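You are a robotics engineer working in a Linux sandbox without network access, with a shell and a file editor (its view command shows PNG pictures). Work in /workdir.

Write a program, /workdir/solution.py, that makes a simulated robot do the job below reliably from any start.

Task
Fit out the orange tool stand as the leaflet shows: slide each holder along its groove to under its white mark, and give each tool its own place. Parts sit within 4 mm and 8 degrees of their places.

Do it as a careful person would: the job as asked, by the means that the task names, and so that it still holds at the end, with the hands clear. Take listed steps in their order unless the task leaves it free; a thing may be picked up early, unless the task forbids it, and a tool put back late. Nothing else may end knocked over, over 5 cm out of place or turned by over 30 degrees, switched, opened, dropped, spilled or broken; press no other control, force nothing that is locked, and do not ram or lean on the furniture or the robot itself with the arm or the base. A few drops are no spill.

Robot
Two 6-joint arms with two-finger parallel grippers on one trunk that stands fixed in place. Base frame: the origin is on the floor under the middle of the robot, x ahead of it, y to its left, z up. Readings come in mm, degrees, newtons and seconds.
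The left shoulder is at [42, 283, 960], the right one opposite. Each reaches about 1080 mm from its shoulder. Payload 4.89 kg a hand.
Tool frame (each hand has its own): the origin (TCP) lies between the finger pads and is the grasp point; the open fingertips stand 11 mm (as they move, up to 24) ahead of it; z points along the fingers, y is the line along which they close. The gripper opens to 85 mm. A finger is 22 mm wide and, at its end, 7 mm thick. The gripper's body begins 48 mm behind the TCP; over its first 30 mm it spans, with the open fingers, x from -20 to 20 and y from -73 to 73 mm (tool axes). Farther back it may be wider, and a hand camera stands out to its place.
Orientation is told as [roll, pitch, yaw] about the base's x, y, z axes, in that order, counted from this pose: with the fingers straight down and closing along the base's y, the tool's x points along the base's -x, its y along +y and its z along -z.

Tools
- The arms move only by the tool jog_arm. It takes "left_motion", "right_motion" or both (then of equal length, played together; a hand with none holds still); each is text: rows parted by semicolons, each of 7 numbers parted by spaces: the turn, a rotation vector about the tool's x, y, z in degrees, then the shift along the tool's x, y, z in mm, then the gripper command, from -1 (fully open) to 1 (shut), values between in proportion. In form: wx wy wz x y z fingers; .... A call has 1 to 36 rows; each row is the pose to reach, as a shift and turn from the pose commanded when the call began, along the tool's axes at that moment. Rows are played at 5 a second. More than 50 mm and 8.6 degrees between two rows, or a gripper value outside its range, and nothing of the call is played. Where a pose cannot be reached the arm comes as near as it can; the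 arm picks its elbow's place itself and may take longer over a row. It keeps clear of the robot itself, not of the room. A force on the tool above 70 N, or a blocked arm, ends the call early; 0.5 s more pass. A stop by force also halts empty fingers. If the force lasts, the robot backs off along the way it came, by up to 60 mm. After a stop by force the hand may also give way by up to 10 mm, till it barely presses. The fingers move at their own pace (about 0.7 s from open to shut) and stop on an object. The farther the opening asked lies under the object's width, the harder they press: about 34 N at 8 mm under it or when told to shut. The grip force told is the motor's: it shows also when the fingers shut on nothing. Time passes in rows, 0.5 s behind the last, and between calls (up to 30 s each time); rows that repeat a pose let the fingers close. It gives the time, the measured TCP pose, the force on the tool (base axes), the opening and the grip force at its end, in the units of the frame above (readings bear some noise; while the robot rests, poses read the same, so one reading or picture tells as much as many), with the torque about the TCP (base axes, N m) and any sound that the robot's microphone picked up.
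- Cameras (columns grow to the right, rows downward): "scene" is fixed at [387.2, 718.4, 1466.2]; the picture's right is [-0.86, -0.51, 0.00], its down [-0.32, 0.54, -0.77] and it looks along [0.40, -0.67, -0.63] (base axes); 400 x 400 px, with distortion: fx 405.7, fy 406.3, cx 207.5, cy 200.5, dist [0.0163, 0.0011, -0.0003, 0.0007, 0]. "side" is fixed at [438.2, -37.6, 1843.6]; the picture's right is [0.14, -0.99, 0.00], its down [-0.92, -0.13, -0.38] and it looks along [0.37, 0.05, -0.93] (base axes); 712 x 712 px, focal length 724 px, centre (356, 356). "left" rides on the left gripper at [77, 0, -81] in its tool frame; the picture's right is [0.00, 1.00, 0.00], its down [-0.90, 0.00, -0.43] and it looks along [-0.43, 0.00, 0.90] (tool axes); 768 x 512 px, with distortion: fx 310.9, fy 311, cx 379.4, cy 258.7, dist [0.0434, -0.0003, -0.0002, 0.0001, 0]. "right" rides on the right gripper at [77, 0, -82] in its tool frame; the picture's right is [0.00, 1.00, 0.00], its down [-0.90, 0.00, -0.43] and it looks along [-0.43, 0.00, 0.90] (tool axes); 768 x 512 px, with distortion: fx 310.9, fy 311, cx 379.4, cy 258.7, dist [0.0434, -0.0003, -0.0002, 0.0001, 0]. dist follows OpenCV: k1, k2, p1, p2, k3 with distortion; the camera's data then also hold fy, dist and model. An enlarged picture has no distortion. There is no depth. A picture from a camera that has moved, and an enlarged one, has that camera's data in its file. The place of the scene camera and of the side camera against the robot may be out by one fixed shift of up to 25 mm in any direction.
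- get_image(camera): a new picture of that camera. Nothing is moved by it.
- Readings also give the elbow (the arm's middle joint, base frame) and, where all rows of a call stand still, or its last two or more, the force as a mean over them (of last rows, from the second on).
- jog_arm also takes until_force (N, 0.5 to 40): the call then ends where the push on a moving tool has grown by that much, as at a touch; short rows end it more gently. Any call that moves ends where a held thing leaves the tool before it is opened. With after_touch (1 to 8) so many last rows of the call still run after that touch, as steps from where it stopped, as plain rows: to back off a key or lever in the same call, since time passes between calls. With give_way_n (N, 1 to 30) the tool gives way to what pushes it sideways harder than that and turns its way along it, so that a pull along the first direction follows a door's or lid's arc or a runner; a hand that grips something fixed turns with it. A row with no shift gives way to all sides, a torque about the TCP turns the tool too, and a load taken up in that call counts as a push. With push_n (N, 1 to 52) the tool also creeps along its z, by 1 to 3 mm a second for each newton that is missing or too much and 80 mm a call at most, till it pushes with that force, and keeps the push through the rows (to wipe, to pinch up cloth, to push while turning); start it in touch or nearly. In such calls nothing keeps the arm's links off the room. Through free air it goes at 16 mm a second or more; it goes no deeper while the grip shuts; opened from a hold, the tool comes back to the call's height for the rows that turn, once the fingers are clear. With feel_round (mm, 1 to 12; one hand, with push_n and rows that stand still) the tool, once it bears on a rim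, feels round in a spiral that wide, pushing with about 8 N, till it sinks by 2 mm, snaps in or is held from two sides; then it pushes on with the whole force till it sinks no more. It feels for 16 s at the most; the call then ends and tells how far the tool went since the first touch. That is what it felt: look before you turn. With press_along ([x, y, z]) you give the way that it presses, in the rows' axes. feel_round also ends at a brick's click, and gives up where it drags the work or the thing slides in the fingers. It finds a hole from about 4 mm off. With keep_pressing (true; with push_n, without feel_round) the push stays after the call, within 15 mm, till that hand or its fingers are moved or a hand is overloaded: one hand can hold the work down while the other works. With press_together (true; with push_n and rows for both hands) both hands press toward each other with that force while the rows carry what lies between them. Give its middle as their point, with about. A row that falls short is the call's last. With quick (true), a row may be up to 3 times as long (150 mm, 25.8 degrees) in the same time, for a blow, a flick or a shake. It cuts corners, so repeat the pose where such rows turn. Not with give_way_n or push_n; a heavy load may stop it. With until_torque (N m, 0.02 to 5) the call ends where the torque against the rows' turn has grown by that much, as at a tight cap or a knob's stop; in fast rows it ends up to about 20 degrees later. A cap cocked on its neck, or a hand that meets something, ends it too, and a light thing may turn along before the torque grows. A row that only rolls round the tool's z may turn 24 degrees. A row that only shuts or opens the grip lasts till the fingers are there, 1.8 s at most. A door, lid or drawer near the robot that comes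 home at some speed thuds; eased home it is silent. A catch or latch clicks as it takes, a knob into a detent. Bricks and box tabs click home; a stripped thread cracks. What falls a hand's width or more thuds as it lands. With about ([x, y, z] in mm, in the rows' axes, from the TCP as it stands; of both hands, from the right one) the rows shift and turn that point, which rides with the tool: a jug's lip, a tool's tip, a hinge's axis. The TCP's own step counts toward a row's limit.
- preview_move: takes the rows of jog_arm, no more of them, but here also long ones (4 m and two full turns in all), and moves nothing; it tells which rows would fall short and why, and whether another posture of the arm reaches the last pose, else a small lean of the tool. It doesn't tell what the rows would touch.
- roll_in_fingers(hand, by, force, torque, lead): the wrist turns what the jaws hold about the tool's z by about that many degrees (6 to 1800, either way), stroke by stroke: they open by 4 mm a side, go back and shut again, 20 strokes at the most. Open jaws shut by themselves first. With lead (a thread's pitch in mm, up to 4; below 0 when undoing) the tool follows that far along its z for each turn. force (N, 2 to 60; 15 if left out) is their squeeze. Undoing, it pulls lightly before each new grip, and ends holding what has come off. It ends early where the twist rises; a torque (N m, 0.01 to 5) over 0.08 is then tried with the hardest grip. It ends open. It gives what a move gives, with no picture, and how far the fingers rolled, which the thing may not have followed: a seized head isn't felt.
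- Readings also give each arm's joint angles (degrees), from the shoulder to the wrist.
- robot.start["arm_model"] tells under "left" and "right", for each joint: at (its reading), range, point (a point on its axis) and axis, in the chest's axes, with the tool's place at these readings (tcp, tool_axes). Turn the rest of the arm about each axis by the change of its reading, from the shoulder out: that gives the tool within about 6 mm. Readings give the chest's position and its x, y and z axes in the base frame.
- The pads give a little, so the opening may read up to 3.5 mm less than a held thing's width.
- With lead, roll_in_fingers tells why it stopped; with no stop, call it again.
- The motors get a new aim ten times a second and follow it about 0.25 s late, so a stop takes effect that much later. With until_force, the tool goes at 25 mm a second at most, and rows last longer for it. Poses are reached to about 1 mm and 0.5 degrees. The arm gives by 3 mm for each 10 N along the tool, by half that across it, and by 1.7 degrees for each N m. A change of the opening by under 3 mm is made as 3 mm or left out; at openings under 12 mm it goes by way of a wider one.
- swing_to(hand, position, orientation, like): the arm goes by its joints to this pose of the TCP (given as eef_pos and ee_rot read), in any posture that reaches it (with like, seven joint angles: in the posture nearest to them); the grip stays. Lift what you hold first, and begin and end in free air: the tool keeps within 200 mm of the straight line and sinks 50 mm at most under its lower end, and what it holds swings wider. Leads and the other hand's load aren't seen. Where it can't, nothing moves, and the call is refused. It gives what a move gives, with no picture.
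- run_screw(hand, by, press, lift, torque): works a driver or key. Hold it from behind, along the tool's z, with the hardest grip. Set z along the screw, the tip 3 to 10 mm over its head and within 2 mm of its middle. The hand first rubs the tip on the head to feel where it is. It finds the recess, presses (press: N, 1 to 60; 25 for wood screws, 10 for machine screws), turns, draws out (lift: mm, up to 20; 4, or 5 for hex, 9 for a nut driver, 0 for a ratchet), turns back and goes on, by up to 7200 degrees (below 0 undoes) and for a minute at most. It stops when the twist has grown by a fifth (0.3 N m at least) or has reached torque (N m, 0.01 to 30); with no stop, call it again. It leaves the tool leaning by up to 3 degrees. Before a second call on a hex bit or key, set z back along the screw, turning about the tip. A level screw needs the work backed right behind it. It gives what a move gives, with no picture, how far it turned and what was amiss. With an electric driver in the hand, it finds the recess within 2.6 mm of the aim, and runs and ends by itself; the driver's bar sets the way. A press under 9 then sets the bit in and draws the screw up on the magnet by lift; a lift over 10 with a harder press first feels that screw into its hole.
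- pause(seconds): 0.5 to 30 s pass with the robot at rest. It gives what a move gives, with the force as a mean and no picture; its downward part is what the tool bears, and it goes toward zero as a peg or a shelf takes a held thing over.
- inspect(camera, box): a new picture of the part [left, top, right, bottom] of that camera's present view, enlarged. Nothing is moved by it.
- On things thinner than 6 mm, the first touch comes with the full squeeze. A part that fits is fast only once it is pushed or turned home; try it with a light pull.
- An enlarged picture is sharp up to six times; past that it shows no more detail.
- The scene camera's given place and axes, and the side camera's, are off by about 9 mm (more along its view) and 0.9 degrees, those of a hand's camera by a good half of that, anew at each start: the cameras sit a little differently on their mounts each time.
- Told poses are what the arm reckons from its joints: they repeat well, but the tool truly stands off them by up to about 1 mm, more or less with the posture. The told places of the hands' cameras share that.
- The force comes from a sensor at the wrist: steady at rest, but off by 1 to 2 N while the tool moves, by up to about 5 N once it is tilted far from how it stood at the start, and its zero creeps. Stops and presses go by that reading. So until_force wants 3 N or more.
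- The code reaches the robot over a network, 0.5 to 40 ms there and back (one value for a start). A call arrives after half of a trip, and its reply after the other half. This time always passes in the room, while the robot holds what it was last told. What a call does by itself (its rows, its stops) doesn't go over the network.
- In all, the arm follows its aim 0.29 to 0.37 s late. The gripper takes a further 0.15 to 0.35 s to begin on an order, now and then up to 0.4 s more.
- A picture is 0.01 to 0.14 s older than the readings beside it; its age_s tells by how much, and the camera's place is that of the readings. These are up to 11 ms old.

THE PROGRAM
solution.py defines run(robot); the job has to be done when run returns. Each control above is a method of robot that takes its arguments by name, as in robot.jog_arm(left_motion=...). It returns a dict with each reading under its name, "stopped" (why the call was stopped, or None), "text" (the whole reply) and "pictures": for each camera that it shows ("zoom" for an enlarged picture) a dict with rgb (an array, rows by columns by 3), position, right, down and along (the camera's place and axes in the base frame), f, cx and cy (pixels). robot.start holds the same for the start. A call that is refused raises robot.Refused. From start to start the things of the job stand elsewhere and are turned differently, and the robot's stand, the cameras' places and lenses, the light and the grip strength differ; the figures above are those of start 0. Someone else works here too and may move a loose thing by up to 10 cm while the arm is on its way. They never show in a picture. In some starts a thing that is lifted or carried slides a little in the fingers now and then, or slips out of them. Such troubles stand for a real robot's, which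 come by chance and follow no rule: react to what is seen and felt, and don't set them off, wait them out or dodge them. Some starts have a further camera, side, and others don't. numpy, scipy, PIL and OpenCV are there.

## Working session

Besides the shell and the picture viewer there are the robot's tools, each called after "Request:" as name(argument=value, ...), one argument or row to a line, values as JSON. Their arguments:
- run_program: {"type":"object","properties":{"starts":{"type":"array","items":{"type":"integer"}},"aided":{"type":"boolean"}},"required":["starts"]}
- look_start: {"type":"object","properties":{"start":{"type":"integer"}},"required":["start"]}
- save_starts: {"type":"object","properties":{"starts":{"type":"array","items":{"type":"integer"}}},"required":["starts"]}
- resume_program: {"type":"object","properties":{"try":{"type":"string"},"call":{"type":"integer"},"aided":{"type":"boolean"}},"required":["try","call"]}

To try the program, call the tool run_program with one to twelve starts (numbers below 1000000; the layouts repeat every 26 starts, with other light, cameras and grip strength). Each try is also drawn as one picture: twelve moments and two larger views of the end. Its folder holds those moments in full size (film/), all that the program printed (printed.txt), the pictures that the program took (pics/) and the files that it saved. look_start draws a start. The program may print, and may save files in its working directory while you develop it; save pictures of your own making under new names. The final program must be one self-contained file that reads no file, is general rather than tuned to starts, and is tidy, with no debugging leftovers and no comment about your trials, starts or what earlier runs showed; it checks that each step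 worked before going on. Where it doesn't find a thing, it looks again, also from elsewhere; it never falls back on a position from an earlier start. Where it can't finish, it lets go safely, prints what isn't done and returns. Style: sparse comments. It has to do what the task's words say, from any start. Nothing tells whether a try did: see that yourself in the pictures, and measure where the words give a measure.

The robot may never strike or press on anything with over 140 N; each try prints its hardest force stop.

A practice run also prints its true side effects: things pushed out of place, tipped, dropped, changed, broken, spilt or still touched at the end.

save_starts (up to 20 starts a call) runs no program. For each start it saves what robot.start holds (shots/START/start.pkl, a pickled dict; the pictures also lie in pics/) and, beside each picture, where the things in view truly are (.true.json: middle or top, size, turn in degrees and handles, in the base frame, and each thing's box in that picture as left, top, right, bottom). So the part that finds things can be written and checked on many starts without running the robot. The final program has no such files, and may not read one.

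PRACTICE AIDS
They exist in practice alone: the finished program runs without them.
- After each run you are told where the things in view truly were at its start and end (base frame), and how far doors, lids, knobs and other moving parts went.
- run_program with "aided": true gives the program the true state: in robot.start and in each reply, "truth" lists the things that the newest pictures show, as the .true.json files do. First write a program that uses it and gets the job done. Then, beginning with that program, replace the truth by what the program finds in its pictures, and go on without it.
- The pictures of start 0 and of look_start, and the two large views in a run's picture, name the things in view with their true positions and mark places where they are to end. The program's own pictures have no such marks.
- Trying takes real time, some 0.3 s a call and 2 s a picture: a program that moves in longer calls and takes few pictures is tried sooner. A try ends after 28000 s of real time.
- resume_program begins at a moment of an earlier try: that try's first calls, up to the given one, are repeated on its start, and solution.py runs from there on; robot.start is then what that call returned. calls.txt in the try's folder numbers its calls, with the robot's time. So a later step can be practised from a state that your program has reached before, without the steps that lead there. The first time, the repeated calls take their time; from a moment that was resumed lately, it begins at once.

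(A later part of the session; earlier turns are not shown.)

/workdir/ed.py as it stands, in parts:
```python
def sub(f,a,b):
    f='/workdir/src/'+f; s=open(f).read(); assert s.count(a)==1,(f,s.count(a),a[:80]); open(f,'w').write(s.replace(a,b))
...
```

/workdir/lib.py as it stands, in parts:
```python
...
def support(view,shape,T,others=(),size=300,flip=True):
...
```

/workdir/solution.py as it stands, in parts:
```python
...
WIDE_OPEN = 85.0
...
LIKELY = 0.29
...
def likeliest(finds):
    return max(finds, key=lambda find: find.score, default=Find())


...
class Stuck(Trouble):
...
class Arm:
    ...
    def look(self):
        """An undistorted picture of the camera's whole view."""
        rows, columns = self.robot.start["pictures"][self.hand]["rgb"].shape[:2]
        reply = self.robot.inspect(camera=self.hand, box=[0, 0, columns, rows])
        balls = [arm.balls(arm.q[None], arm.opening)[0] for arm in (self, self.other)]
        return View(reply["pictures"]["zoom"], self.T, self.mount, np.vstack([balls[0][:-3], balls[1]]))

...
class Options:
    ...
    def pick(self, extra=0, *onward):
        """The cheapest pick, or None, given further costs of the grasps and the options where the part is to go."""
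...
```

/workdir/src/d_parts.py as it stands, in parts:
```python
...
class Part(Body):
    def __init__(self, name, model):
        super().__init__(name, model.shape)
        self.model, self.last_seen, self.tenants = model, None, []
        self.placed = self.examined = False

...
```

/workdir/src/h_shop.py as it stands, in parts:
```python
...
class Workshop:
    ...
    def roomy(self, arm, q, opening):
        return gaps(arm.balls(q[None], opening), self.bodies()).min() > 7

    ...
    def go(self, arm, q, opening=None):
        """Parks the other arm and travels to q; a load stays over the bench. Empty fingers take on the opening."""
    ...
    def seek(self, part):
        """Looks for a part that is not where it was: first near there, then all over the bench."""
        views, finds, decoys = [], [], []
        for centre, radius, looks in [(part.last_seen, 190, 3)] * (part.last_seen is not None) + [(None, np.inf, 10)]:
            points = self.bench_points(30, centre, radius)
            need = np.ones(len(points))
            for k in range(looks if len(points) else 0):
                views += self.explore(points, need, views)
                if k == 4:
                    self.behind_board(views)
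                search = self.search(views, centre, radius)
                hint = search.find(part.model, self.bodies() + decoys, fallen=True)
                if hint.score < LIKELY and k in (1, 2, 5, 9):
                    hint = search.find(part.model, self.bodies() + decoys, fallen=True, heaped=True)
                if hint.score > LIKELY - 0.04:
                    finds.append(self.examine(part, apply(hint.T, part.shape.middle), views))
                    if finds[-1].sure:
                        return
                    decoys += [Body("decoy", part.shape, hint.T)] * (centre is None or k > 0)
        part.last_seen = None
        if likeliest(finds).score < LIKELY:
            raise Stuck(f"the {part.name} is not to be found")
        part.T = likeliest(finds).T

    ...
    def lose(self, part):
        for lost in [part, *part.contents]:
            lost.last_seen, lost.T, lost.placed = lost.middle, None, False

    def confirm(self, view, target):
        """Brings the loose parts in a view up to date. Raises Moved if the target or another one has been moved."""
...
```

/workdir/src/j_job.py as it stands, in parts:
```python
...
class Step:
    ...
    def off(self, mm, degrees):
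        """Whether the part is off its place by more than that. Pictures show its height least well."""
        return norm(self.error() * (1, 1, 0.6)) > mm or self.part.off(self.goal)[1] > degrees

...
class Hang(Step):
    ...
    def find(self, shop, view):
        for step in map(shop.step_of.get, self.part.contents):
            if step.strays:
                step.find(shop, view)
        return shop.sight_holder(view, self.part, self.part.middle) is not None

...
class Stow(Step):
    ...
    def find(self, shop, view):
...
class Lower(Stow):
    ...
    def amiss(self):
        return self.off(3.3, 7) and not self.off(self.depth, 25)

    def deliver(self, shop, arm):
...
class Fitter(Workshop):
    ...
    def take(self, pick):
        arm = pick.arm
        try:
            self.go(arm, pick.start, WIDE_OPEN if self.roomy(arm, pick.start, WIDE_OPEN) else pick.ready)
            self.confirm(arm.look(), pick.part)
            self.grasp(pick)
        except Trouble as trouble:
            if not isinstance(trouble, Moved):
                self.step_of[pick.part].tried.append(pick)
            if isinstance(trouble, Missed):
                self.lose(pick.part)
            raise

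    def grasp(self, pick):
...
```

```bash
cd /workdir; cat > /tmp/e.py <<'EOF'
from ed import *
sub('j_job.py', """        return self.off(3.3, 7) and not self.off(self.depth, 25)
""", """        return self.support.placed and self.off(3.3, 7) and not self.off(self.depth, 25)
""")
sub('j_job.py', """        arm = pick.arm
        try:
            self.go(arm, pick.start, WIDE_OPEN if self.roomy(arm, pick.start, WIDE_OPEN) else pick.ready)
            self.confirm(arm.look(), pick.part)
            self.grasp(pick)
        except Trouble as trouble:
            if not isinstance(trouble, Moved):
                self.step_of[pick.part].tried.append(pick)
            if isinstance(trouble, Missed):
                self.lose(pick.part)
            raise
""", """        arm, step = pick.arm, self.step_of[pick.part]
        in_holder = step.amiss
        try:
            self.go(arm, pick.start, WIDE_OPEN if self.roomy(arm, pick.start, WIDE_OPEN) else pick.ready)
            if in_holder:
                step.find(self, arm.look())
            else:
                self.confirm(arm.look(), pick.part)
            self.grasp(pick)
        except Trouble as trouble:
            if not isinstance(trouble, Moved):
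                step.tried.append(pick)
            if in_holder and not arm.load:
                pick.part.placed = True
            elif isinstance(trouble, Missed):
                self.lose(pick.part)
            raise
""")
sub('d_parts.py', """        self.model, self.last_seen, self.tenants = model, None, []
""", """        self.model, self.last_seen, self.tenants, self.vain_searches = model, None, [], 0
""")
sub('h_shop.py', """        views, finds, decoys = [], [], []
        for centre, radius, looks in [""", """        views, finds, decoys = [], [], []
        if part.vain_searches > 3:
            raise Stuck(f"the {part.name} is not to be found")
        for centre, radius, looks in [""")
sub('h_shop.py', """        if likeliest(finds).score < LIKELY:
            raise Stuck(""", """        if likeliest(finds).score < LIKELY:
            part.vain_searches += 1
            raise Stuck(""")
EOF
PYTHONPATH=. python3 /tmp/e.py; diff -r src src_bak_043; grep -n "amiss" src/*.py; grep -n "def likeliest" -A4 src/*.py; (time W=200 timeout 150 ./mall.sh 3) 2>&1 | tail -12; python3 build.py; awk 'length>120' solution.py; wc -l solution.py; grep -n "pickle\|open(\|dev_log\|imwrite" solution.py; grep -n "print(" solution.py; python3 -m pyflakes solution.py
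```

```text
diff -r src/d_parts.py src_bak_043/d_parts.py
219c219
<         self.model, self.last_seen, self.tenants, self.vain_searches = model, None, [], 0
---
>         self.model, self.last_seen, self.tenants = model, None, []
diff -r src/h_shop.py src_bak_043/h_shop.py
207,208d206
<         if part.vain_searches > 3:
<             raise Stuck(f"the {part.name} is not to be found")
227d224
<             part.vain_searches += 1
diff -r src/j_job.py src_bak_043/j_job.py
172c172
<         return self.support.placed and self.off(3.3, 7) and not self.off(self.depth, 25)
---
>         return self.off(3.3, 7) and not self.off(self.depth, 25)
274,275c274
<         arm, step = pick.arm, self.step_of[pick.part]
<         in_holder = step.amiss
---
>         arm = pick.arm
278,281c277
<             if in_holder:
<                 step.find(self, arm.look())
<             else:
<                 self.confirm(arm.look(), pick.part)
---
>             self.confirm(arm.look(), pick.part)
285,288c281,282
<                 step.tried.append(pick)
<             if in_holder and not arm.load:
<                 pick.part.placed = True
<             elif isinstance(trouble, Missed):
---
>                 self.step_of[pick.part].tried.append(pick)
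>             if isinstance(trouble, Missed):
src/j_job.py:21:    def amiss(self):
src/j_job.py:171:    def amiss(self):
src/j_job.py:275:        in_holder = step.amiss
src/j_job.py:441:            direct = best if step.amiss else direct_pick(self, step.part, step.part.T, places, step.tried)
src/j_job.py:543:        if step.amiss or step.off(4, 8):
src/j_job.py:545:        if step.amiss or step.off(4, 8):
src/j_job.py:546:            step.part.placed = not step.amiss
src/f_search.py:19:def likeliest(finds):
src/f_search.py-20-    return max(finds, key=lambda find: find.score, default=Find())
src/f_search.py-21-
src/f_search.py-22-
src/f_search.py-23-def worth(rays, distance):
3 35s sim450 calls222 pocket:r3 >[-218 -257] pocket:r4 cork:r3 walnut:l2 push gold:l2 black:l5 silver:l4 beech:l3 push blue:l2 green:l3 red:l3 inner:r5 outer:r5 tape:r2 disc:r2 push  LEFT []

real	0m35.253s
user	0m34.655s
sys	0m0.481s
2608 lines
2608 solution.py
2601:                print(f"Not done: the {step.part.name}, because {step.trouble}.")
2608:        print(f"The stand is not fitted out, because {trouble}.")
python3.13: No module named pyflakes
```

Request:
run_program(
  starts=[156,159],
)

```text
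start 156: the program ran to its end; ended at 939 s after 457 calls; force stops 0; side effects: none; picture: runs/044_start156/film.png
truly, at the start (base frame, mm): beech tool rack middle [761.0, 350.0, 766.0], turned -112.0 degrees; walnut centre rack middle [638.0, 398.0, 766.0], turned 64.0 degrees; slatwall peg middle [663.0, 13.0, 763.0], turned -105.0 degrees; slatwall peg middle [796.0, -136.0, 763.0], turned -85.0 degrees; black slatwall pocket middle [702.0, -225.0, 766.0], turned -130.0 degrees; red bradawl middle [812.0, -36.0, 751.0], turned -111.0 degrees; green scriber middle [733.0, 206.0, 751.0], turned -90.0 degrees; blue file middle [739.0, 140.0, 751.0], turned -95.0 degrees; silver cone centre middle [685.0, 251.0, 780.0], turned 176.0 degrees; black cup centre middle [904.0, 298.0, 779.0], turned 125.0 degrees; gold ring centre middle [770.0, 451.0, 777.0], turned 123.0 degrees; small sanding disc middle [783.0, -365.0, 795.0], turned -90.0 degrees; yellow tape roll middle [656.0, -357.0, 752.0], turned 137.0 degrees; small cork block middle [842.0, -245.0, 754.0], turned 3.0 degrees
truly, at the end (base frame, mm): beech tool rack middle [859.0, 160.0, 933.0], turned -90.0 degrees; walnut centre rack middle [859.0, 34.0, 855.0], turned -90.0 degrees; slatwall peg middle [850.0, -178.0, 933.0], turned -90.0 degrees; slatwall peg middle [850.0, -76.0, 933.0], turned -90.0 degrees; black slatwall pocket middle [859.0, -125.0, 777.0], turned -90.0 degrees; red bradawl middle [850.0, 198.0, 936.0], turned 90.0 degrees; green scriber middle [849.0, 159.0, 929.0], turned 90.0 degrees; blue file middle [849.0, 122.0, 924.0], turned 149.0 degrees; silver cone centre middle [850.0, 71.0, 857.0], turned 133.0 degrees; black cup centre middle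 [850.0, 33.0, 857.0], turned 144.0 degrees; gold ring centre middle [851.0, -3.0, 855.0], turned 113.0 degrees; small sanding disc middle [867.0, -75.0, 916.0], turned 90.0 degrees; yellow tape roll middle [858.0, -178.0, 903.0], turned -93.0 degrees; small cork block middle [857.0, -125.0, 789.0], turned 90.0 degrees

start 159: the program ran to its end; ended at 896 s after 423 calls; force stops 0; side effects: none; picture: runs/044_start159/film.png
truly, at the start (base frame, mm): beech tool rack middle [813.0, 301.0, 766.0], turned 87.0 degrees; walnut centre rack middle [695.0, 327.0, 766.0], turned 76.0 degrees; slatwall peg middle [773.0, -46.0, 763.0], turned -94.0 degrees; slatwall peg middle [752.0, -163.0, 763.0], turned -74.0 degrees; black slatwall pocket middle [1025.0, -265.0, 766.0], turned 84.0 degrees; red bradawl middle [751.0, 37.0, 751.0], turned -84.0 degrees; green scriber middle [747.0, 190.0, 751.0], turned -74.0 degrees; blue file middle [801.0, 109.0, 751.0], turned -97.0 degrees; silver cone centre middle [907.0, 219.0, 780.0], turned -150.0 degrees; black cup centre middle [967.0, 371.0, 779.0], turned -164.0 degrees; gold ring centre middle [787.0, 438.0, 777.0], turned -73.0 degrees; small sanding disc middle [833.0, -365.0, 795.0], turned -90.0 degrees; yellow tape roll middle [710.0, -362.0, 752.0], turned 3.0 degrees; small cork block middle [826.0, -258.0, 754.0], turned 9.0 degrees
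truly, at the end (base frame, mm): beech tool rack middle [909.0, 161.0, 933.0], turned -90.0 degrees; walnut centre rack middle [909.0, 35.0, 855.0], turned -90.0 degrees; slatwall peg middle [900.0, -177.0, 933.0], turned -90.0 degrees; slatwall peg middle [900.0, -74.0, 933.0], turned -90.0 degrees; black slatwall pocket middle [909.0, -124.0, 777.0], turned -90.0 degrees; red bradawl middle [898.0, 199.0, 936.0], turned 90.0 degrees; green scriber middle [899.0, 161.0, 929.0], turned 91.0 degrees; blue file middle [900.0, 124.0, 924.0], turned 151.0 degrees; silver cone centre middle [900.0, 72.0, 857.0], turned 165.0 degrees; black cup centre middle [900.0, 35.0, 857.0], turned 121.0 degrees; gold ring centre middle [900.0, -4.0, 855.0], turned -77.0 degrees; small sanding disc middle [915.0, -74.0, 916.0], turned 90.0 degrees; yellow tape roll middle [908.0, -176.0, 903.0], turned 90.0 degrees; small cork block middle [905.0, -125.0, 789.0], turned -90.0 degrees
```

```bash
cd /workdir; cp solution.py solution_044.py; cp -r src src_bak_044; cat runs/044_start156/printed.txt runs/044_start159/printed.txt; ls runs/044_start156; free -m; du -sh runs
```

```text
calls.txt
film
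film.png
pics
printed.txt
solution.py
               total        used        free      shared  buff/cache   available
Mem:            3984         372        3275          13         595        3612
Swap:              0           0           0
11G	runs
```

View /workdir/runs/044_start159/film.png

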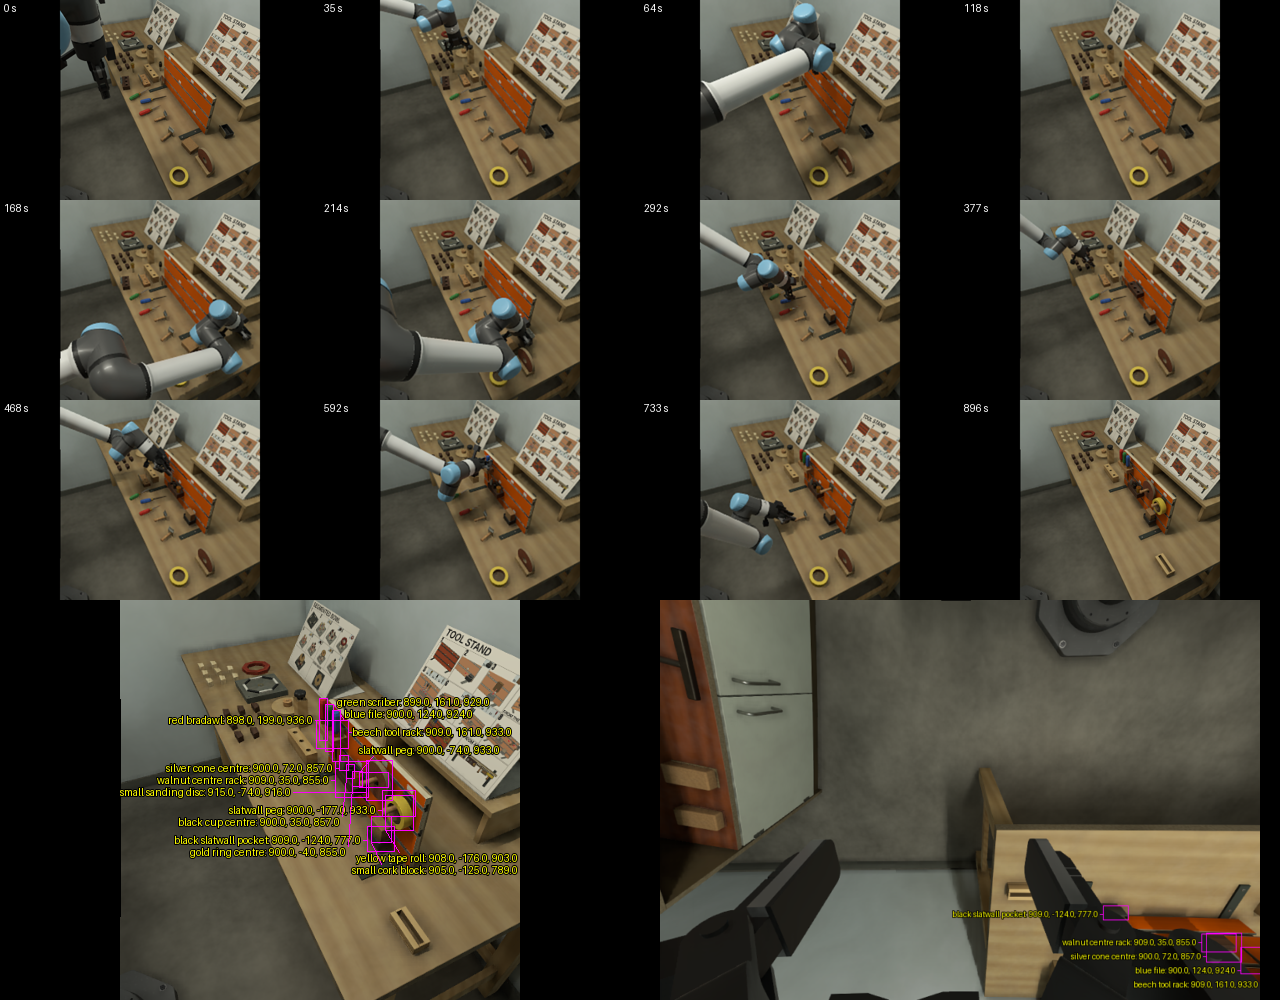

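```bash
cd /workdir; cmp solution.py runs/044_start159/solution.py && echo same; sed -n 1,22p solution.py; grep -n "#" solution.py | grep -v "# -----" | head -30; grep -n -i "trial\b\|start [0-9]\|truth\|debug" solution.py | head; for d in runs/044_*; do echo $d; head -3 $d/calls.txt | cut -c1-200; grep -i -c "left the\|slip\|thud" $d/calls.txt; done; cat ov.sh; for s in 135 145 180 181 148 139 143 163; do echo "== $s"; ls runs/043_start$s | tr '\n' ' '; echo; cat runs/043_start$s/*.txt runs/043_start$s/*.log 2>/dev/null | grep -i "dropped\|missed\|force stop\|blocked" | cut -c1-140 | sort | uniq | head -8; done
```

```text
same
"""Fits out the slatwall tool stand in the order of its leaflet. Lengths in mm, angles in degrees."""
import contextlib
import copy
import functools
import itertools
from typing import NamedTuple

import cv2
import numpy as np
from scipy.optimize import least_squares
from scipy.sparse.csgraph import dijkstra
from scipy.spatial import ConvexHull
from scipy.spatial.distance import cdist
from scipy.spatial.transform import Rotation

HANDS = ("left", "right")
EX, EY, EZ = np.eye(3)


# ---------------------------------------------------------------- frames

def pose(R=None, p=(0, 0, 0)):
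235:# The stand's frame lies on the bench under the middle of the board's face: x into the board, y left, z up.
281:# Joint angles are reckoned for the left arm; the right one is its mirror image.
389:LINKS = np.r_[:33, -9:0]  # an arm's balls without those of the load and the fingers
429:# A holder's frame has the stand's axes when it hangs, and starts at the lower edge of its back plate.
1562:        def merit(trial):
1563:            return trial.agreement - 0.004 * sum(apart(trial.T @ shift(pads), arm.T @ arm.hold @ shift(pads)))
1592:            best = max([best, *map(fit, range(-48, 49, 8))], key=lambda trial: trial.agreement + 0.05 * (trial is best))
1774:        trials = {arm: refine(arm, *trial) for arm, trial in trials.items() if trial}
runs/044_start156
1 2.5 s jog_arm
2 2.5 s inspect
3 4.8 s jog_arm
0
runs/044_start159
1 2.5 s jog_arm
2 2.5 s inspect
3 4.9 s jog_arm
0
#!/bin/bash
for r in "$@"; do echo "== $r"; grep "  ! do\|handover \|seek\|found\|TEXT\|  put\|REFUSED\|FAULT" runs/$r/log.txt | grep -v "! seek\|! handover" | sed 's/ t[0-9]* c[0-9]*\]//; s/\[ */[/g; s/  */ /g; s/\(\.[0-9]\)[0-9]/\1/g; s/\(handover [a-z]*\).*/\1/; s/\(put .*\]\) \[.*/\1/; s/! do the /!/; s/\(found [a-z ]*\)\[[^]]*\] \[[^ ]* [^ ]* [^ ]* /\1[/; s/\.[0-9]*//g; s/^\[//' | grep -v "left the fingers\|seek" | cut -c1-90 | tr '\n' ';'; echo; done
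== 135
calls.txt film film.png log.txt pics printed.txt solution.py v001.pkl v002.pkl v003.pkl v004.pkl v005.pkl v006.pkl v007.pkl v008.pkl v009.pkl v010.pkl v011.pkl v012.pkl v013.pkl v014.pkl v015.pkl v016.pkl v017.pkl v018.pkl v019.pkl v020.pkl v021.pkl v022.pkl v023.pkl v024.pkl v025.pkl v026.pkl v027.pkl v028.pkl v029.pkl v030.pkl v031.pkl v032.pkl v033.pkl v034.pkl v035.pkl v036.pkl v037.pkl v038.pkl v039.pkl v040.pkl v041.pkl v042.pkl v043.pkl v044.pkl v045.pkl v046.pkl v047.pkl v048.pkl v049.pkl v050.pkl v051.pkl v052.pkl v053.pkl v054.pkl v055.pkl v056.pkl v057.pkl v058.pkl v059.pkl v060.pkl v061.pkl v062.pkl v063.pkl v064.pkl v065.pkl v066.pkl v067.pkl v068.pkl v069.pkl v070.pkl v071.pkl v072.pkl v073.pkl v074.pkl v075.pkl v076.pkl v077.pkl v078.pkl v079.pkl v080.pkl v081.pkl v082.pkl v083.pkl v084.pkl v085.pkl v086.pkl v087.pkl v088.pkl v089.pkl v090.pkl v091.pkl v092.pkl v093.pkl v094.pkl v095.pkl v096.pkl v097.pkl v098.pkl v099.pkl v100.pkl v101.pkl v102.pkl v103.pkl v104.pkl v105.pkl v106.pkl v107.pkl v108.pkl v109.pkl v110.pkl v111.pkl v112.pkl v113.pkl v114.pkl v115.pkl v116.pkl v117.pkl v118.pkl v119.pkl v120.pkl v121.pkl v122.pkl v123.pkl v124.pkl v125.pkl v126.pkl v127.pkl v128.pkl v129.pkl v130.pkl v131.pkl v132.pkl v133.pkl v134.pkl v135.pkl v136.pkl v137.pkl v138.pkl v139.pkl v140.pkl v141.pkl v142.pkl v143.pkl v144.pkl v145.pkl v146.pkl v147.pkl v148.pkl v149.pkl v150.pkl v151.pkl v152.pkl v153.pkl v154.pkl v155.pkl v156.pkl v157.pkl v158.pkl v159.pkl v160.pkl v161.pkl v162.pkl v163.pkl v164.pkl v165.pkl v166.pkl v167.pkl v168.pkl v169.pkl v170.pkl 
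[283 t738 c222]   ! do the fingers missed the silver centre
[283 t738 c222]   ! grasp the fingers missed the silver centre
[283 t738 c222]   ! take the fingers missed the silver centre
== 145
calls.txt film film.png log.txt pics printed.txt solution.py v001.pkl v002.pkl v003.pkl v004.pkl v005.pkl v006.pkl v007.pkl v008.pkl v009.pkl v010.pkl v011.pkl v012.pkl v013.pkl v014.pkl v015.pkl v016.pkl v017.pkl v018.pkl v019.pkl v020.pkl v021.pkl v022.pkl v023.pkl v024.pkl v025.pkl v026.pkl v027.pkl v028.pkl v029.pkl v030.pkl v031.pkl v032.pkl v033.pkl v034.pkl v035.pkl v036.pkl v037.pkl v038.pkl v039.pkl v040.pkl v041.pkl v042.pkl v043.pkl v044.pkl v045.pkl v046.pkl v047.pkl v048.pkl v049.pkl v050.pkl v051.pkl v052.pkl v053.pkl v054.pkl v055.pkl v056.pkl v057.pkl v058.pkl v059.pkl v060.pkl v061.pkl v062.pkl v063.pkl v064.pkl v065.pkl v066.pkl v067.pkl v068.pkl v069.pkl v070.pkl v071.pkl v072.pkl v073.pkl v074.pkl v075.pkl v076.pkl v077.pkl v078.pkl v079.pkl v080.pkl v081.pkl v082.pkl v083.pkl v084.pkl v085.pkl v086.pkl v087.pkl v088.pkl v089.pkl v090.pkl v091.pkl v092.pkl v093.pkl v094.pkl v095.pkl v096.pkl v097.pkl v098.pkl v099.pkl v100.pkl v101.pkl v102.pkl v103.pkl v104.pkl v105.pkl v106.pkl v107.pkl v108.pkl v109.pkl v110.pkl v111.pkl v112.pkl v113.pkl v114.pkl v115.pkl v116.pkl v117.pkl v118.pkl v119.pkl v120.pkl v121.pkl v122.pkl v123.pkl v124.pkl v125.pkl v126.pkl v127.pkl v128.pkl v129.pkl v130.pkl v131.pkl v132.pkl v133.pkl v134.pkl v135.pkl v136.pkl v137.pkl v138.pkl v139.pkl v140.pkl v141.pkl v142.pkl v143.pkl v144.pkl v145.pkl v146.pkl v147.pkl v148.pkl v149.pkl v150.pkl v151.pkl v152.pkl v153.pkl v154.pkl 
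[257 t692 c214]   ! do the fingers missed the gold centre
[257 t692 c214]   ! grasp the fingers missed the gold centre
[257 t692 c214]   ! take the fingers missed the gold centre
== 180
calls.txt film film.png log.txt pics printed.txt solution.py v001.pkl v002.pkl v003.pkl v004.pkl v005.pkl v006.pkl v007.pkl v008.pkl v009.pkl v010.pkl v011.pkl v012.pkl v013.pkl v014.pkl v015.pkl v016.pkl v017.pkl v018.pkl v019.pkl v020.pkl v021.pkl v022.pkl v023.pkl v024.pkl v025.pkl v026.pkl v027.pkl v028.pkl v029.pkl v030.pkl v031.pkl v032.pkl v033.pkl v034.pkl v035.pkl v036.pkl v037.pkl v038.pkl v039.pkl v040.pkl v041.pkl v042.pkl v043.pkl v044.pkl v045.pkl v046.pkl v047.pkl v048.pkl v049.pkl v050.pkl v051.pkl v052.pkl v053.pkl v054.pkl v055.pkl v056.pkl v057.pkl v058.pkl v059.pkl v060.pkl v061.pkl v062.pkl v063.pkl v064.pkl v065.pkl v066.pkl v067.pkl v068.pkl v069.pkl v070.pkl v071.pkl v072.pkl v073.pkl v074.pkl v075.pkl v076.pkl v077.pkl v078.pkl v079.pkl v080.pkl v081.pkl v082.pkl v083.pkl v084.pkl v085.pkl v086.pkl v087.pkl v088.pkl v089.pkl v090.pkl v091.pkl v092.pkl v093.pkl v094.pkl v095.pkl v096.pkl v097.pkl v098.pkl v099.pkl v100.pkl v101.pkl v102.pkl v103.pkl v104.pkl v105.pkl v106.pkl v107.pkl v108.pkl v109.pkl v110.pkl v111.pkl v112.pkl v113.pkl v114.pkl v115.pkl v116.pkl v117.pkl v118.pkl v119.pkl v120.pkl v121.pkl v122.pkl v123.pkl v124.pkl v125.pkl v126.pkl v127.pkl v128.pkl v129.pkl v130.pkl v131.pkl 
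== 181
calls.txt film film.png log.txt pics printed.txt solution.py v001.pkl v002.pkl v003.pkl v004.pkl v005.pkl v006.pkl v007.pkl v008.pkl v009.pkl v010.pkl v011.pkl v012.pkl v013.pkl v014.pkl v015.pkl v016.pkl v017.pkl v018.pkl v019.pkl v020.pkl v021.pkl v022.pkl v023.pkl v024.pkl v025.pkl v026.pkl v027.pkl v028.pkl v029.pkl v030.pkl v031.pkl v032.pkl v033.pkl v034.pkl v035.pkl v036.pkl v037.pkl v038.pkl v039.pkl v040.pkl v041.pkl v042.pkl v043.pkl v044.pkl v045.pkl v046.pkl v047.pkl v048.pkl v049.pkl v050.pkl v051.pkl v052.pkl v053.pkl v054.pkl v055.pkl v056.pkl v057.pkl v058.pkl v059.pkl v060.pkl v061.pkl v062.pkl v063.pkl v064.pkl v065.pkl v066.pkl v067.pkl v068.pkl v069.pkl v070.pkl v071.pkl v072.pkl v073.pkl v074.pkl v075.pkl v076.pkl v077.pkl v078.pkl v079.pkl v080.pkl v081.pkl v082.pkl v083.pkl v084.pkl v085.pkl v086.pkl v087.pkl v088.pkl v089.pkl v090.pkl v091.pkl v092.pkl v093.pkl v094.pkl v095.pkl v096.pkl v097.pkl v098.pkl v099.pkl v100.pkl v101.pkl v102.pkl v103.pkl v104.pkl v105.pkl v106.pkl v107.pkl v108.pkl v109.pkl v110.pkl v111.pkl v112.pkl v113.pkl v114.pkl v115.pkl v116.pkl v117.pkl v118.pkl v119.pkl v120.pkl v121.pkl v122.pkl v123.pkl v124.pkl v125.pkl v126.pkl v127.pkl v128.pkl v129.pkl v130.pkl v131.pkl v132.pkl v133.pkl v134.pkl v135.pkl 
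[161 t387 c74]   ! do the fingers missed the gold centre
[161 t387 c74]   ! grasp the fingers missed the gold centre
[161 t387 c74]   ! take the fingers missed the gold centre
[183 t444 c87]   ! do the fingers missed the gold centre
[183 t444 c87]   ! grasp the fingers missed the gold centre
[183 t444 c87]   ! take the fingers missed the gold centre
[200 t483 c99]   ! do the fingers missed the gold centre
[200 t483 c99]   ! grasp the fingers missed the gold centre
== 148
calls.txt film film.png log.txt pics printed.txt solution.py v001.pkl v002.pkl v003.pkl v004.pkl v005.pkl v006.pkl v007.pkl v008.pkl v009.pkl v010.pkl v011.pkl v012.pkl v013.pkl v014.pkl v015.pkl v016.pkl v017.pkl v018.pkl v019.pkl v020.pkl v021.pkl v022.pkl v023.pkl v024.pkl v025.pkl v026.pkl v027.pkl v028.pkl v029.pkl v030.pkl v031.pkl v032.pkl v033.pkl v034.pkl v035.pkl v036.pkl v037.pkl v038.pkl v039.pkl v040.pkl v041.pkl v042.pkl v043.pkl v044.pkl v045.pkl v046.pkl v047.pkl v048.pkl v049.pkl v050.pkl v051.pkl v052.pkl v053.pkl v054.pkl v055.pkl v056.pkl v057.pkl v058.pkl v059.pkl v060.pkl v061.pkl v062.pkl v063.pkl v064.pkl v065.pkl v066.pkl v067.pkl v068.pkl v069.pkl v070.pkl v071.pkl v072.pkl v073.pkl v074.pkl v075.pkl v076.pkl v077.pkl v078.pkl v079.pkl v080.pkl v081.pkl v082.pkl v083.pkl v084.pkl v085.pkl v086.pkl v087.pkl v088.pkl v089.pkl v090.pkl v091.pkl v092.pkl v093.pkl v094.pkl v095.pkl v096.pkl v097.pkl v098.pkl v099.pkl v100.pkl v101.pkl v102.pkl v103.pkl v104.pkl v105.pkl v106.pkl v107.pkl v108.pkl v109.pkl v110.pkl v111.pkl v112.pkl v113.pkl v114.pkl 
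== 139
calls.txt film film.png log.txt pics printed.txt solution.py v001.pkl v002.pkl v003.pkl v004.pkl v005.pkl v006.pkl v007.pkl v008.pkl v009.pkl v010.pkl v011.pkl v012.pkl v013.pkl v014.pkl v015.pkl v016.pkl v017.pkl v018.pkl v019.pkl v020.pkl v021.pkl v022.pkl v023.pkl v024.pkl v025.pkl v026.pkl v027.pkl v028.pkl v029.pkl v030.pkl v031.pkl v032.pkl v033.pkl v034.pkl v035.pkl v036.pkl v037.pkl v038.pkl v039.pkl v040.pkl v041.pkl v042.pkl v043.pkl v044.pkl v045.pkl v046.pkl v047.pkl v048.pkl v049.pkl v050.pkl v051.pkl v052.pkl v053.pkl v054.pkl v055.pkl v056.pkl v057.pkl v058.pkl v059.pkl v060.pkl v061.pkl v062.pkl v063.pkl v064.pkl v065.pkl v066.pkl v067.pkl v068.pkl v069.pkl v070.pkl v071.pkl v072.pkl v073.pkl v074.pkl v075.pkl v076.pkl v077.pkl v078.pkl v079.pkl v080.pkl v081.pkl v082.pkl v083.pkl v084.pkl v085.pkl v086.pkl v087.pkl v088.pkl v089.pkl v090.pkl v091.pkl v092.pkl v093.pkl v094.pkl v095.pkl v096.pkl v097.pkl v098.pkl v099.pkl v100.pkl v101.pkl v102.pkl v103.pkl v104.pkl v105.pkl v106.pkl v107.pkl v108.pkl v109.pkl v110.pkl v111.pkl v112.pkl v113.pkl v114.pkl v115.pkl v116.pkl v117.pkl v118.pkl v119.pkl v120.pkl v121.pkl v122.pkl v123.pkl v124.pkl v125.pkl v126.pkl v127.pkl v128.pkl v129.pkl v130.pkl v131.pkl v132.pkl v133.pkl v134.pkl v135.pkl v136.pkl v137.pkl v138.pkl v139.pkl v140.pkl v141.pkl v142.pkl v143.pkl v144.pkl v145.pkl v146.pkl v147.pkl v148.pkl v149.pkl v150.pkl v151.pkl v152.pkl v153.pkl v154.pkl v155.pkl v156.pkl v157.pkl v158.pkl v159.pkl v160.pkl v161.pkl v162.pkl v163.pkl v164.pkl v165.pkl v166.pkl v167.pkl v168.pkl v169.pkl v170.pkl v171.pkl v172.pkl v173.pkl v174.pkl v175.pkl v176.pkl v177.pkl v178.pkl v179.pkl v180.pkl v181.pkl v182.pkl v183.pkl v184.pkl v185.pkl v186.pkl v187.pkl v188.pkl v189.pkl v190.pkl v191.pkl v192.pkl v193.pkl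 v194.pkl v195.pkl v196.pkl v197.pkl v198.pkl v199.pkl v200.pkl v201.pkl v202.pkl v203.pkl v204.pkl v205.pkl v206.pkl v207.pkl v208.pkl v209.pkl v210.pkl v211.pkl v212.pkl v213.pkl v214.pkl v215.pkl v216.pkl v217.pkl v218.pkl v219.pkl v220.pkl v221.pkl v222.pkl v223.pkl v224.pkl v225.pkl v226.pkl v227.pkl v228.pkl v229.pkl v230.pkl v231.pkl v232.pkl v233.pkl v234.pkl v235.pkl v236.pkl v237.pkl v238.pkl v239.pkl v240.pkl v241.pkl v242.pkl v243.pkl v244.pkl v245.pkl v246.pkl v247.pkl v248.pkl v249.pkl v250.pkl v251.pkl v252.pkl v253.pkl v254.pkl v255.pkl v256.pkl v257.pkl v258.pkl v259.pkl v260.pkl v261.pkl v262.pkl v263.pkl v264.pkl v265.pkl v266.pkl v267.pkl v268.pkl v269.pkl v270.pkl v271.pkl v272.pkl v273.pkl v274.pkl v275.pkl v276.pkl v277.pkl v278.pkl v279.pkl v280.pkl v281.pkl v282.pkl v283.pkl v284.pkl v285.pkl v286.pkl v287.pkl v288.pkl v289.pkl v290.pkl v291.pkl v292.pkl v293.pkl v294.pkl v295.pkl v296.pkl v297.pkl v298.pkl v299.pkl v300.pkl v301.pkl v302.pkl v303.pkl v304.pkl v305.pkl v306.pkl v307.pkl v308.pkl v309.pkl v310.pkl v311.pkl v312.pkl v313.pkl v314.pkl v315.pkl v316.pkl v317.pkl v318.pkl v319.pkl v320.pkl v321.pkl v322.pkl v323.pkl v324.pkl v325.pkl v326.pkl v327.pkl v328.pkl v329.pkl v330.pkl v331.pkl v332.pkl v333.pkl v334.pkl v335.pkl v336.pkl v337.pkl v338.pkl v339.pkl v340.pkl v341.pkl v342.pkl v343.pkl v344.pkl v345.pkl v346.pkl v347.pkl v348.pkl v349.pkl v350.pkl v351.pkl v352.pkl v353.pkl v354.pkl v355.pkl v356.pkl v357.pkl v358.pkl v359.pkl v360.pkl v361.pkl v362.pkl v363.pkl v364.pkl v365.pkl v366.pkl v367.pkl v368.pkl v369.pkl v370.pkl v371.pkl v372.pkl v373.pkl v374.pkl v375.pkl v376.pkl v377.pkl v378.pkl v379.pkl v380.pkl v381.pkl v382.pkl v383.pkl v384.pkl v385.pkl v386.pkl v387.pkl v388.pkl v389.pkl v390.pkl v391.pkl v392.pkl v393.pkl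 v394.pkl v395.pkl v396.pkl v397.pkl v398.pkl v399.pkl v400.pkl v401.pkl v402.pkl v403.pkl v404.pkl v405.pkl v406.pkl v407.pkl v408.pkl v409.pkl v410.pkl v411.pkl v412.pkl v413.pkl v414.pkl v415.pkl v416.pkl v417.pkl v418.pkl v419.pkl v420.pkl v421.pkl v422.pkl v423.pkl v424.pkl v425.pkl v426.pkl v427.pkl v428.pkl v429.pkl v430.pkl v431.pkl v432.pkl v433.pkl v434.pkl v435.pkl v436.pkl v437.pkl v438.pkl v439.pkl v440.pkl v441.pkl v442.pkl v443.pkl v444.pkl v445.pkl v446.pkl v447.pkl v448.pkl v449.pkl v450.pkl v451.pkl v452.pkl v453.pkl v454.pkl v455.pkl v456.pkl v457.pkl v458.pkl v459.pkl v460.pkl v461.pkl v462.pkl v463.pkl v464.pkl v465.pkl v466.pkl v467.pkl v468.pkl v469.pkl v470.pkl v471.pkl v472.pkl v473.pkl v474.pkl v475.pkl v476.pkl v477.pkl v478.pkl v479.pkl v480.pkl v481.pkl v482.pkl v483.pkl v484.pkl v485.pkl v486.pkl v487.pkl v488.pkl v489.pkl v490.pkl v491.pkl v492.pkl v493.pkl v494.pkl v495.pkl v496.pkl v497.pkl v498.pkl v499.pkl v500.pkl v501.pkl v502.pkl v503.pkl v504.pkl v505.pkl v506.pkl v507.pkl v508.pkl v509.pkl v510.pkl v511.pkl v512.pkl v513.pkl v514.pkl v515.pkl v516.pkl v517.pkl v518.pkl v519.pkl v520.pkl v521.pkl v522.pkl v523.pkl v524.pkl v525.pkl v526.pkl v527.pkl v528.pkl v529.pkl v530.pkl v531.pkl v532.pkl v533.pkl v534.pkl v535.pkl v536.pkl v537.pkl v538.pkl v539.pkl v540.pkl v541.pkl v542.pkl v543.pkl v544.pkl v545.pkl v546.pkl v547.pkl v548.pkl v549.pkl v550.pkl v551.pkl v552.pkl v553.pkl v554.pkl v555.pkl v556.pkl v557.pkl v558.pkl v559.pkl v560.pkl v561.pkl v562.pkl v563.pkl v564.pkl v565.pkl v566.pkl v567.pkl v568.pkl v569.pkl v570.pkl v571.pkl v572.pkl v573.pkl v574.pkl v575.pkl v576.pkl v577.pkl v578.pkl v579.pkl v580.pkl v581.pkl v582.pkl v583.pkl v584.pkl v585.pkl v586.pkl v587.pkl v588.pkl v589.pkl v590.pkl v591.pkl v592.pkl v593.pkl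 v594.pkl v595.pkl v596.pkl v597.pkl v598.pkl v599.pkl v600.pkl v601.pkl v602.pkl v603.pkl v604.pkl v605.pkl v606.pkl v607.pkl v608.pkl v609.pkl v610.pkl v611.pkl v612.pkl v613.pkl v614.pkl v615.pkl v616.pkl v617.pkl v618.pkl v619.pkl v620.pkl v621.pkl v622.pkl v623.pkl v624.pkl v625.pkl v626.pkl v627.pkl v628.pkl v629.pkl v630.pkl v631.pkl v632.pkl v633.pkl v634.pkl v635.pkl v636.pkl v637.pkl v638.pkl v639.pkl v640.pkl v641.pkl v642.pkl v643.pkl v644.pkl v645.pkl v646.pkl v647.pkl v648.pkl v649.pkl v650.pkl v651.pkl v652.pkl v653.pkl v654.pkl v655.pkl v656.pkl v657.pkl v658.pkl v659.pkl v660.pkl v661.pkl v662.pkl v663.pkl v664.pkl v665.pkl v666.pkl v667.pkl v668.pkl v669.pkl v670.pkl v671.pkl v672.pkl v673.pkl v674.pkl v675.pkl v676.pkl v677.pkl v678.pkl v679.pkl v680.pkl v681.pkl v682.pkl v683.pkl v684.pkl v685.pkl v686.pkl v687.pkl v688.pkl v689.pkl v690.pkl v691.pkl v692.pkl v693.pkl v694.pkl v695.pkl 
[1215 t4107 c2371]   ! do the fingers missed the blue tool
[1215 t4107 c2371]   ! grasp the fingers missed the blue tool
[1215 t4107 c2371]   ! nudge the fingers missed the blue tool
[1215 t4107 c2371]   ! take the fingers missed the blue tool
== 143
calls.txt film film.png log.txt pics printed.txt solution.py v001.pkl v002.pkl v003.pkl v004.pkl v005.pkl v006.pkl v007.pkl v008.pkl v009.pkl v010.pkl v011.pkl v012.pkl v013.pkl v014.pkl v015.pkl v016.pkl v017.pkl v018.pkl v019.pkl v020.pkl v021.pkl v022.pkl v023.pkl v024.pkl v025.pkl v026.pkl v027.pkl v028.pkl v029.pkl v030.pkl v031.pkl v032.pkl v033.pkl v034.pkl v035.pkl v036.pkl v037.pkl v038.pkl v039.pkl v040.pkl v041.pkl v042.pkl v043.pkl v044.pkl v045.pkl v046.pkl v047.pkl v048.pkl v049.pkl v050.pkl v051.pkl v052.pkl v053.pkl v054.pkl v055.pkl v056.pkl v057.pkl v058.pkl v059.pkl v060.pkl v061.pkl v062.pkl v063.pkl v064.pkl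 v065.pkl v066.pkl v067.pkl v068.pkl v069.pkl v070.pkl v071.pkl v072.pkl v073.pkl v074.pkl v075.pkl v076.pkl v077.pkl v078.pkl v079.pkl v080.pkl v081.pkl v082.pkl v083.pkl v084.pkl v085.pkl v086.pkl v087.pkl v088.pkl v089.pkl v090.pkl v091.pkl v092.pkl v093.pkl v094.pkl v095.pkl v096.pkl v097.pkl v098.pkl v099.pkl v100.pkl v101.pkl v102.pkl v103.pkl v104.pkl v105.pkl v106.pkl v107.pkl v108.pkl v109.pkl v110.pkl v111.pkl v112.pkl v113.pkl 
== 163
calls.txt film film.png log.txt pics printed.txt solution.py v001.pkl v002.pkl v003.pkl v004.pkl v005.pkl v006.pkl v007.pkl v008.pkl v009.pkl v010.pkl v011.pkl v012.pkl v013.pkl v014.pkl v015.pkl v016.pkl v017.pkl v018.pkl v019.pkl v020.pkl v021.pkl v022.pkl v023.pkl v024.pkl v025.pkl v026.pkl v027.pkl v028.pkl v029.pkl v030.pkl v031.pkl v032.pkl v033.pkl v034.pkl v035.pkl v036.pkl v037.pkl v038.pkl v039.pkl v040.pkl v041.pkl v042.pkl v043.pkl v044.pkl v045.pkl v046.pkl v047.pkl v048.pkl v049.pkl v050.pkl v051.pkl v052.pkl v053.pkl v054.pkl v055.pkl v056.pkl v057.pkl v058.pkl v059.pkl v060.pkl v061.pkl v062.pkl v063.pkl v064.pkl v065.pkl v066.pkl v067.pkl v068.pkl v069.pkl v070.pkl v071.pkl v072.pkl v073.pkl v074.pkl v075.pkl v076.pkl v077.pkl v078.pkl v079.pkl v080.pkl v081.pkl v082.pkl v083.pkl v084.pkl v085.pkl v086.pkl v087.pkl v088.pkl v089.pkl v090.pkl v091.pkl v092.pkl v093.pkl v094.pkl v095.pkl v096.pkl v097.pkl v098.pkl v099.pkl v100.pkl v101.pkl v102.pkl v103.pkl v104.pkl 
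```

```bash
cd /workdir; for s in 135 145 180 181 148 139 143 163; do echo "== $s"; grep "  ! do" runs/043_start$s/log.txt | sed 's/.*! do //' | sed 's/[0-9]\+/N/g' | sort | uniq -c | sort -rn | head -8 | cut -c1-110; done; for d in runs/044_*; do awk '{print $4}' $d/calls.txt | sort | uniq -c | tr '\n' ' '; echo; done
```

```text
== 135
      2 the inner peg has moved
      1 the wrist did not swing over
      1 the silver centre is gone
      1 the inner peg left the fingers
      1 the inner peg is not on the stand
      1 the fingers missed the silver centre
      1 the cork block left the fingers
      1 the arm was stopped on its way
== 145
      1 the wrist did not swing over
      1 the gold centre left the fingers
      1 the fingers missed the gold centre
== 180
      1 the cork block has moved
      1 the black centre does not go in
== 181
      3 the fingers missed the gold centre
      1 the silver centre left the fingers
== 148
      1 the walnut rack left the fingers
      1 the silver centre is gone
== 139
      8 the silver centre is gone
      4 the cork block is not to be found
      2 the arm was stopped on its way
      1 the wrist did not swing over
      1 the silver centre is not to be found
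      1 the red tool does not go in
      1 the fingers missed the blue tool
      1 the disc catches on its peg
== 143
      1 the inner peg is not on the stand
      1 the arm was stopped on its way
== 163
      1 the cork block has moved
      1 the beech rack left the fingers
    103 inspect     354 jog_arm 
     98 inspect     325 jog_arm 
```

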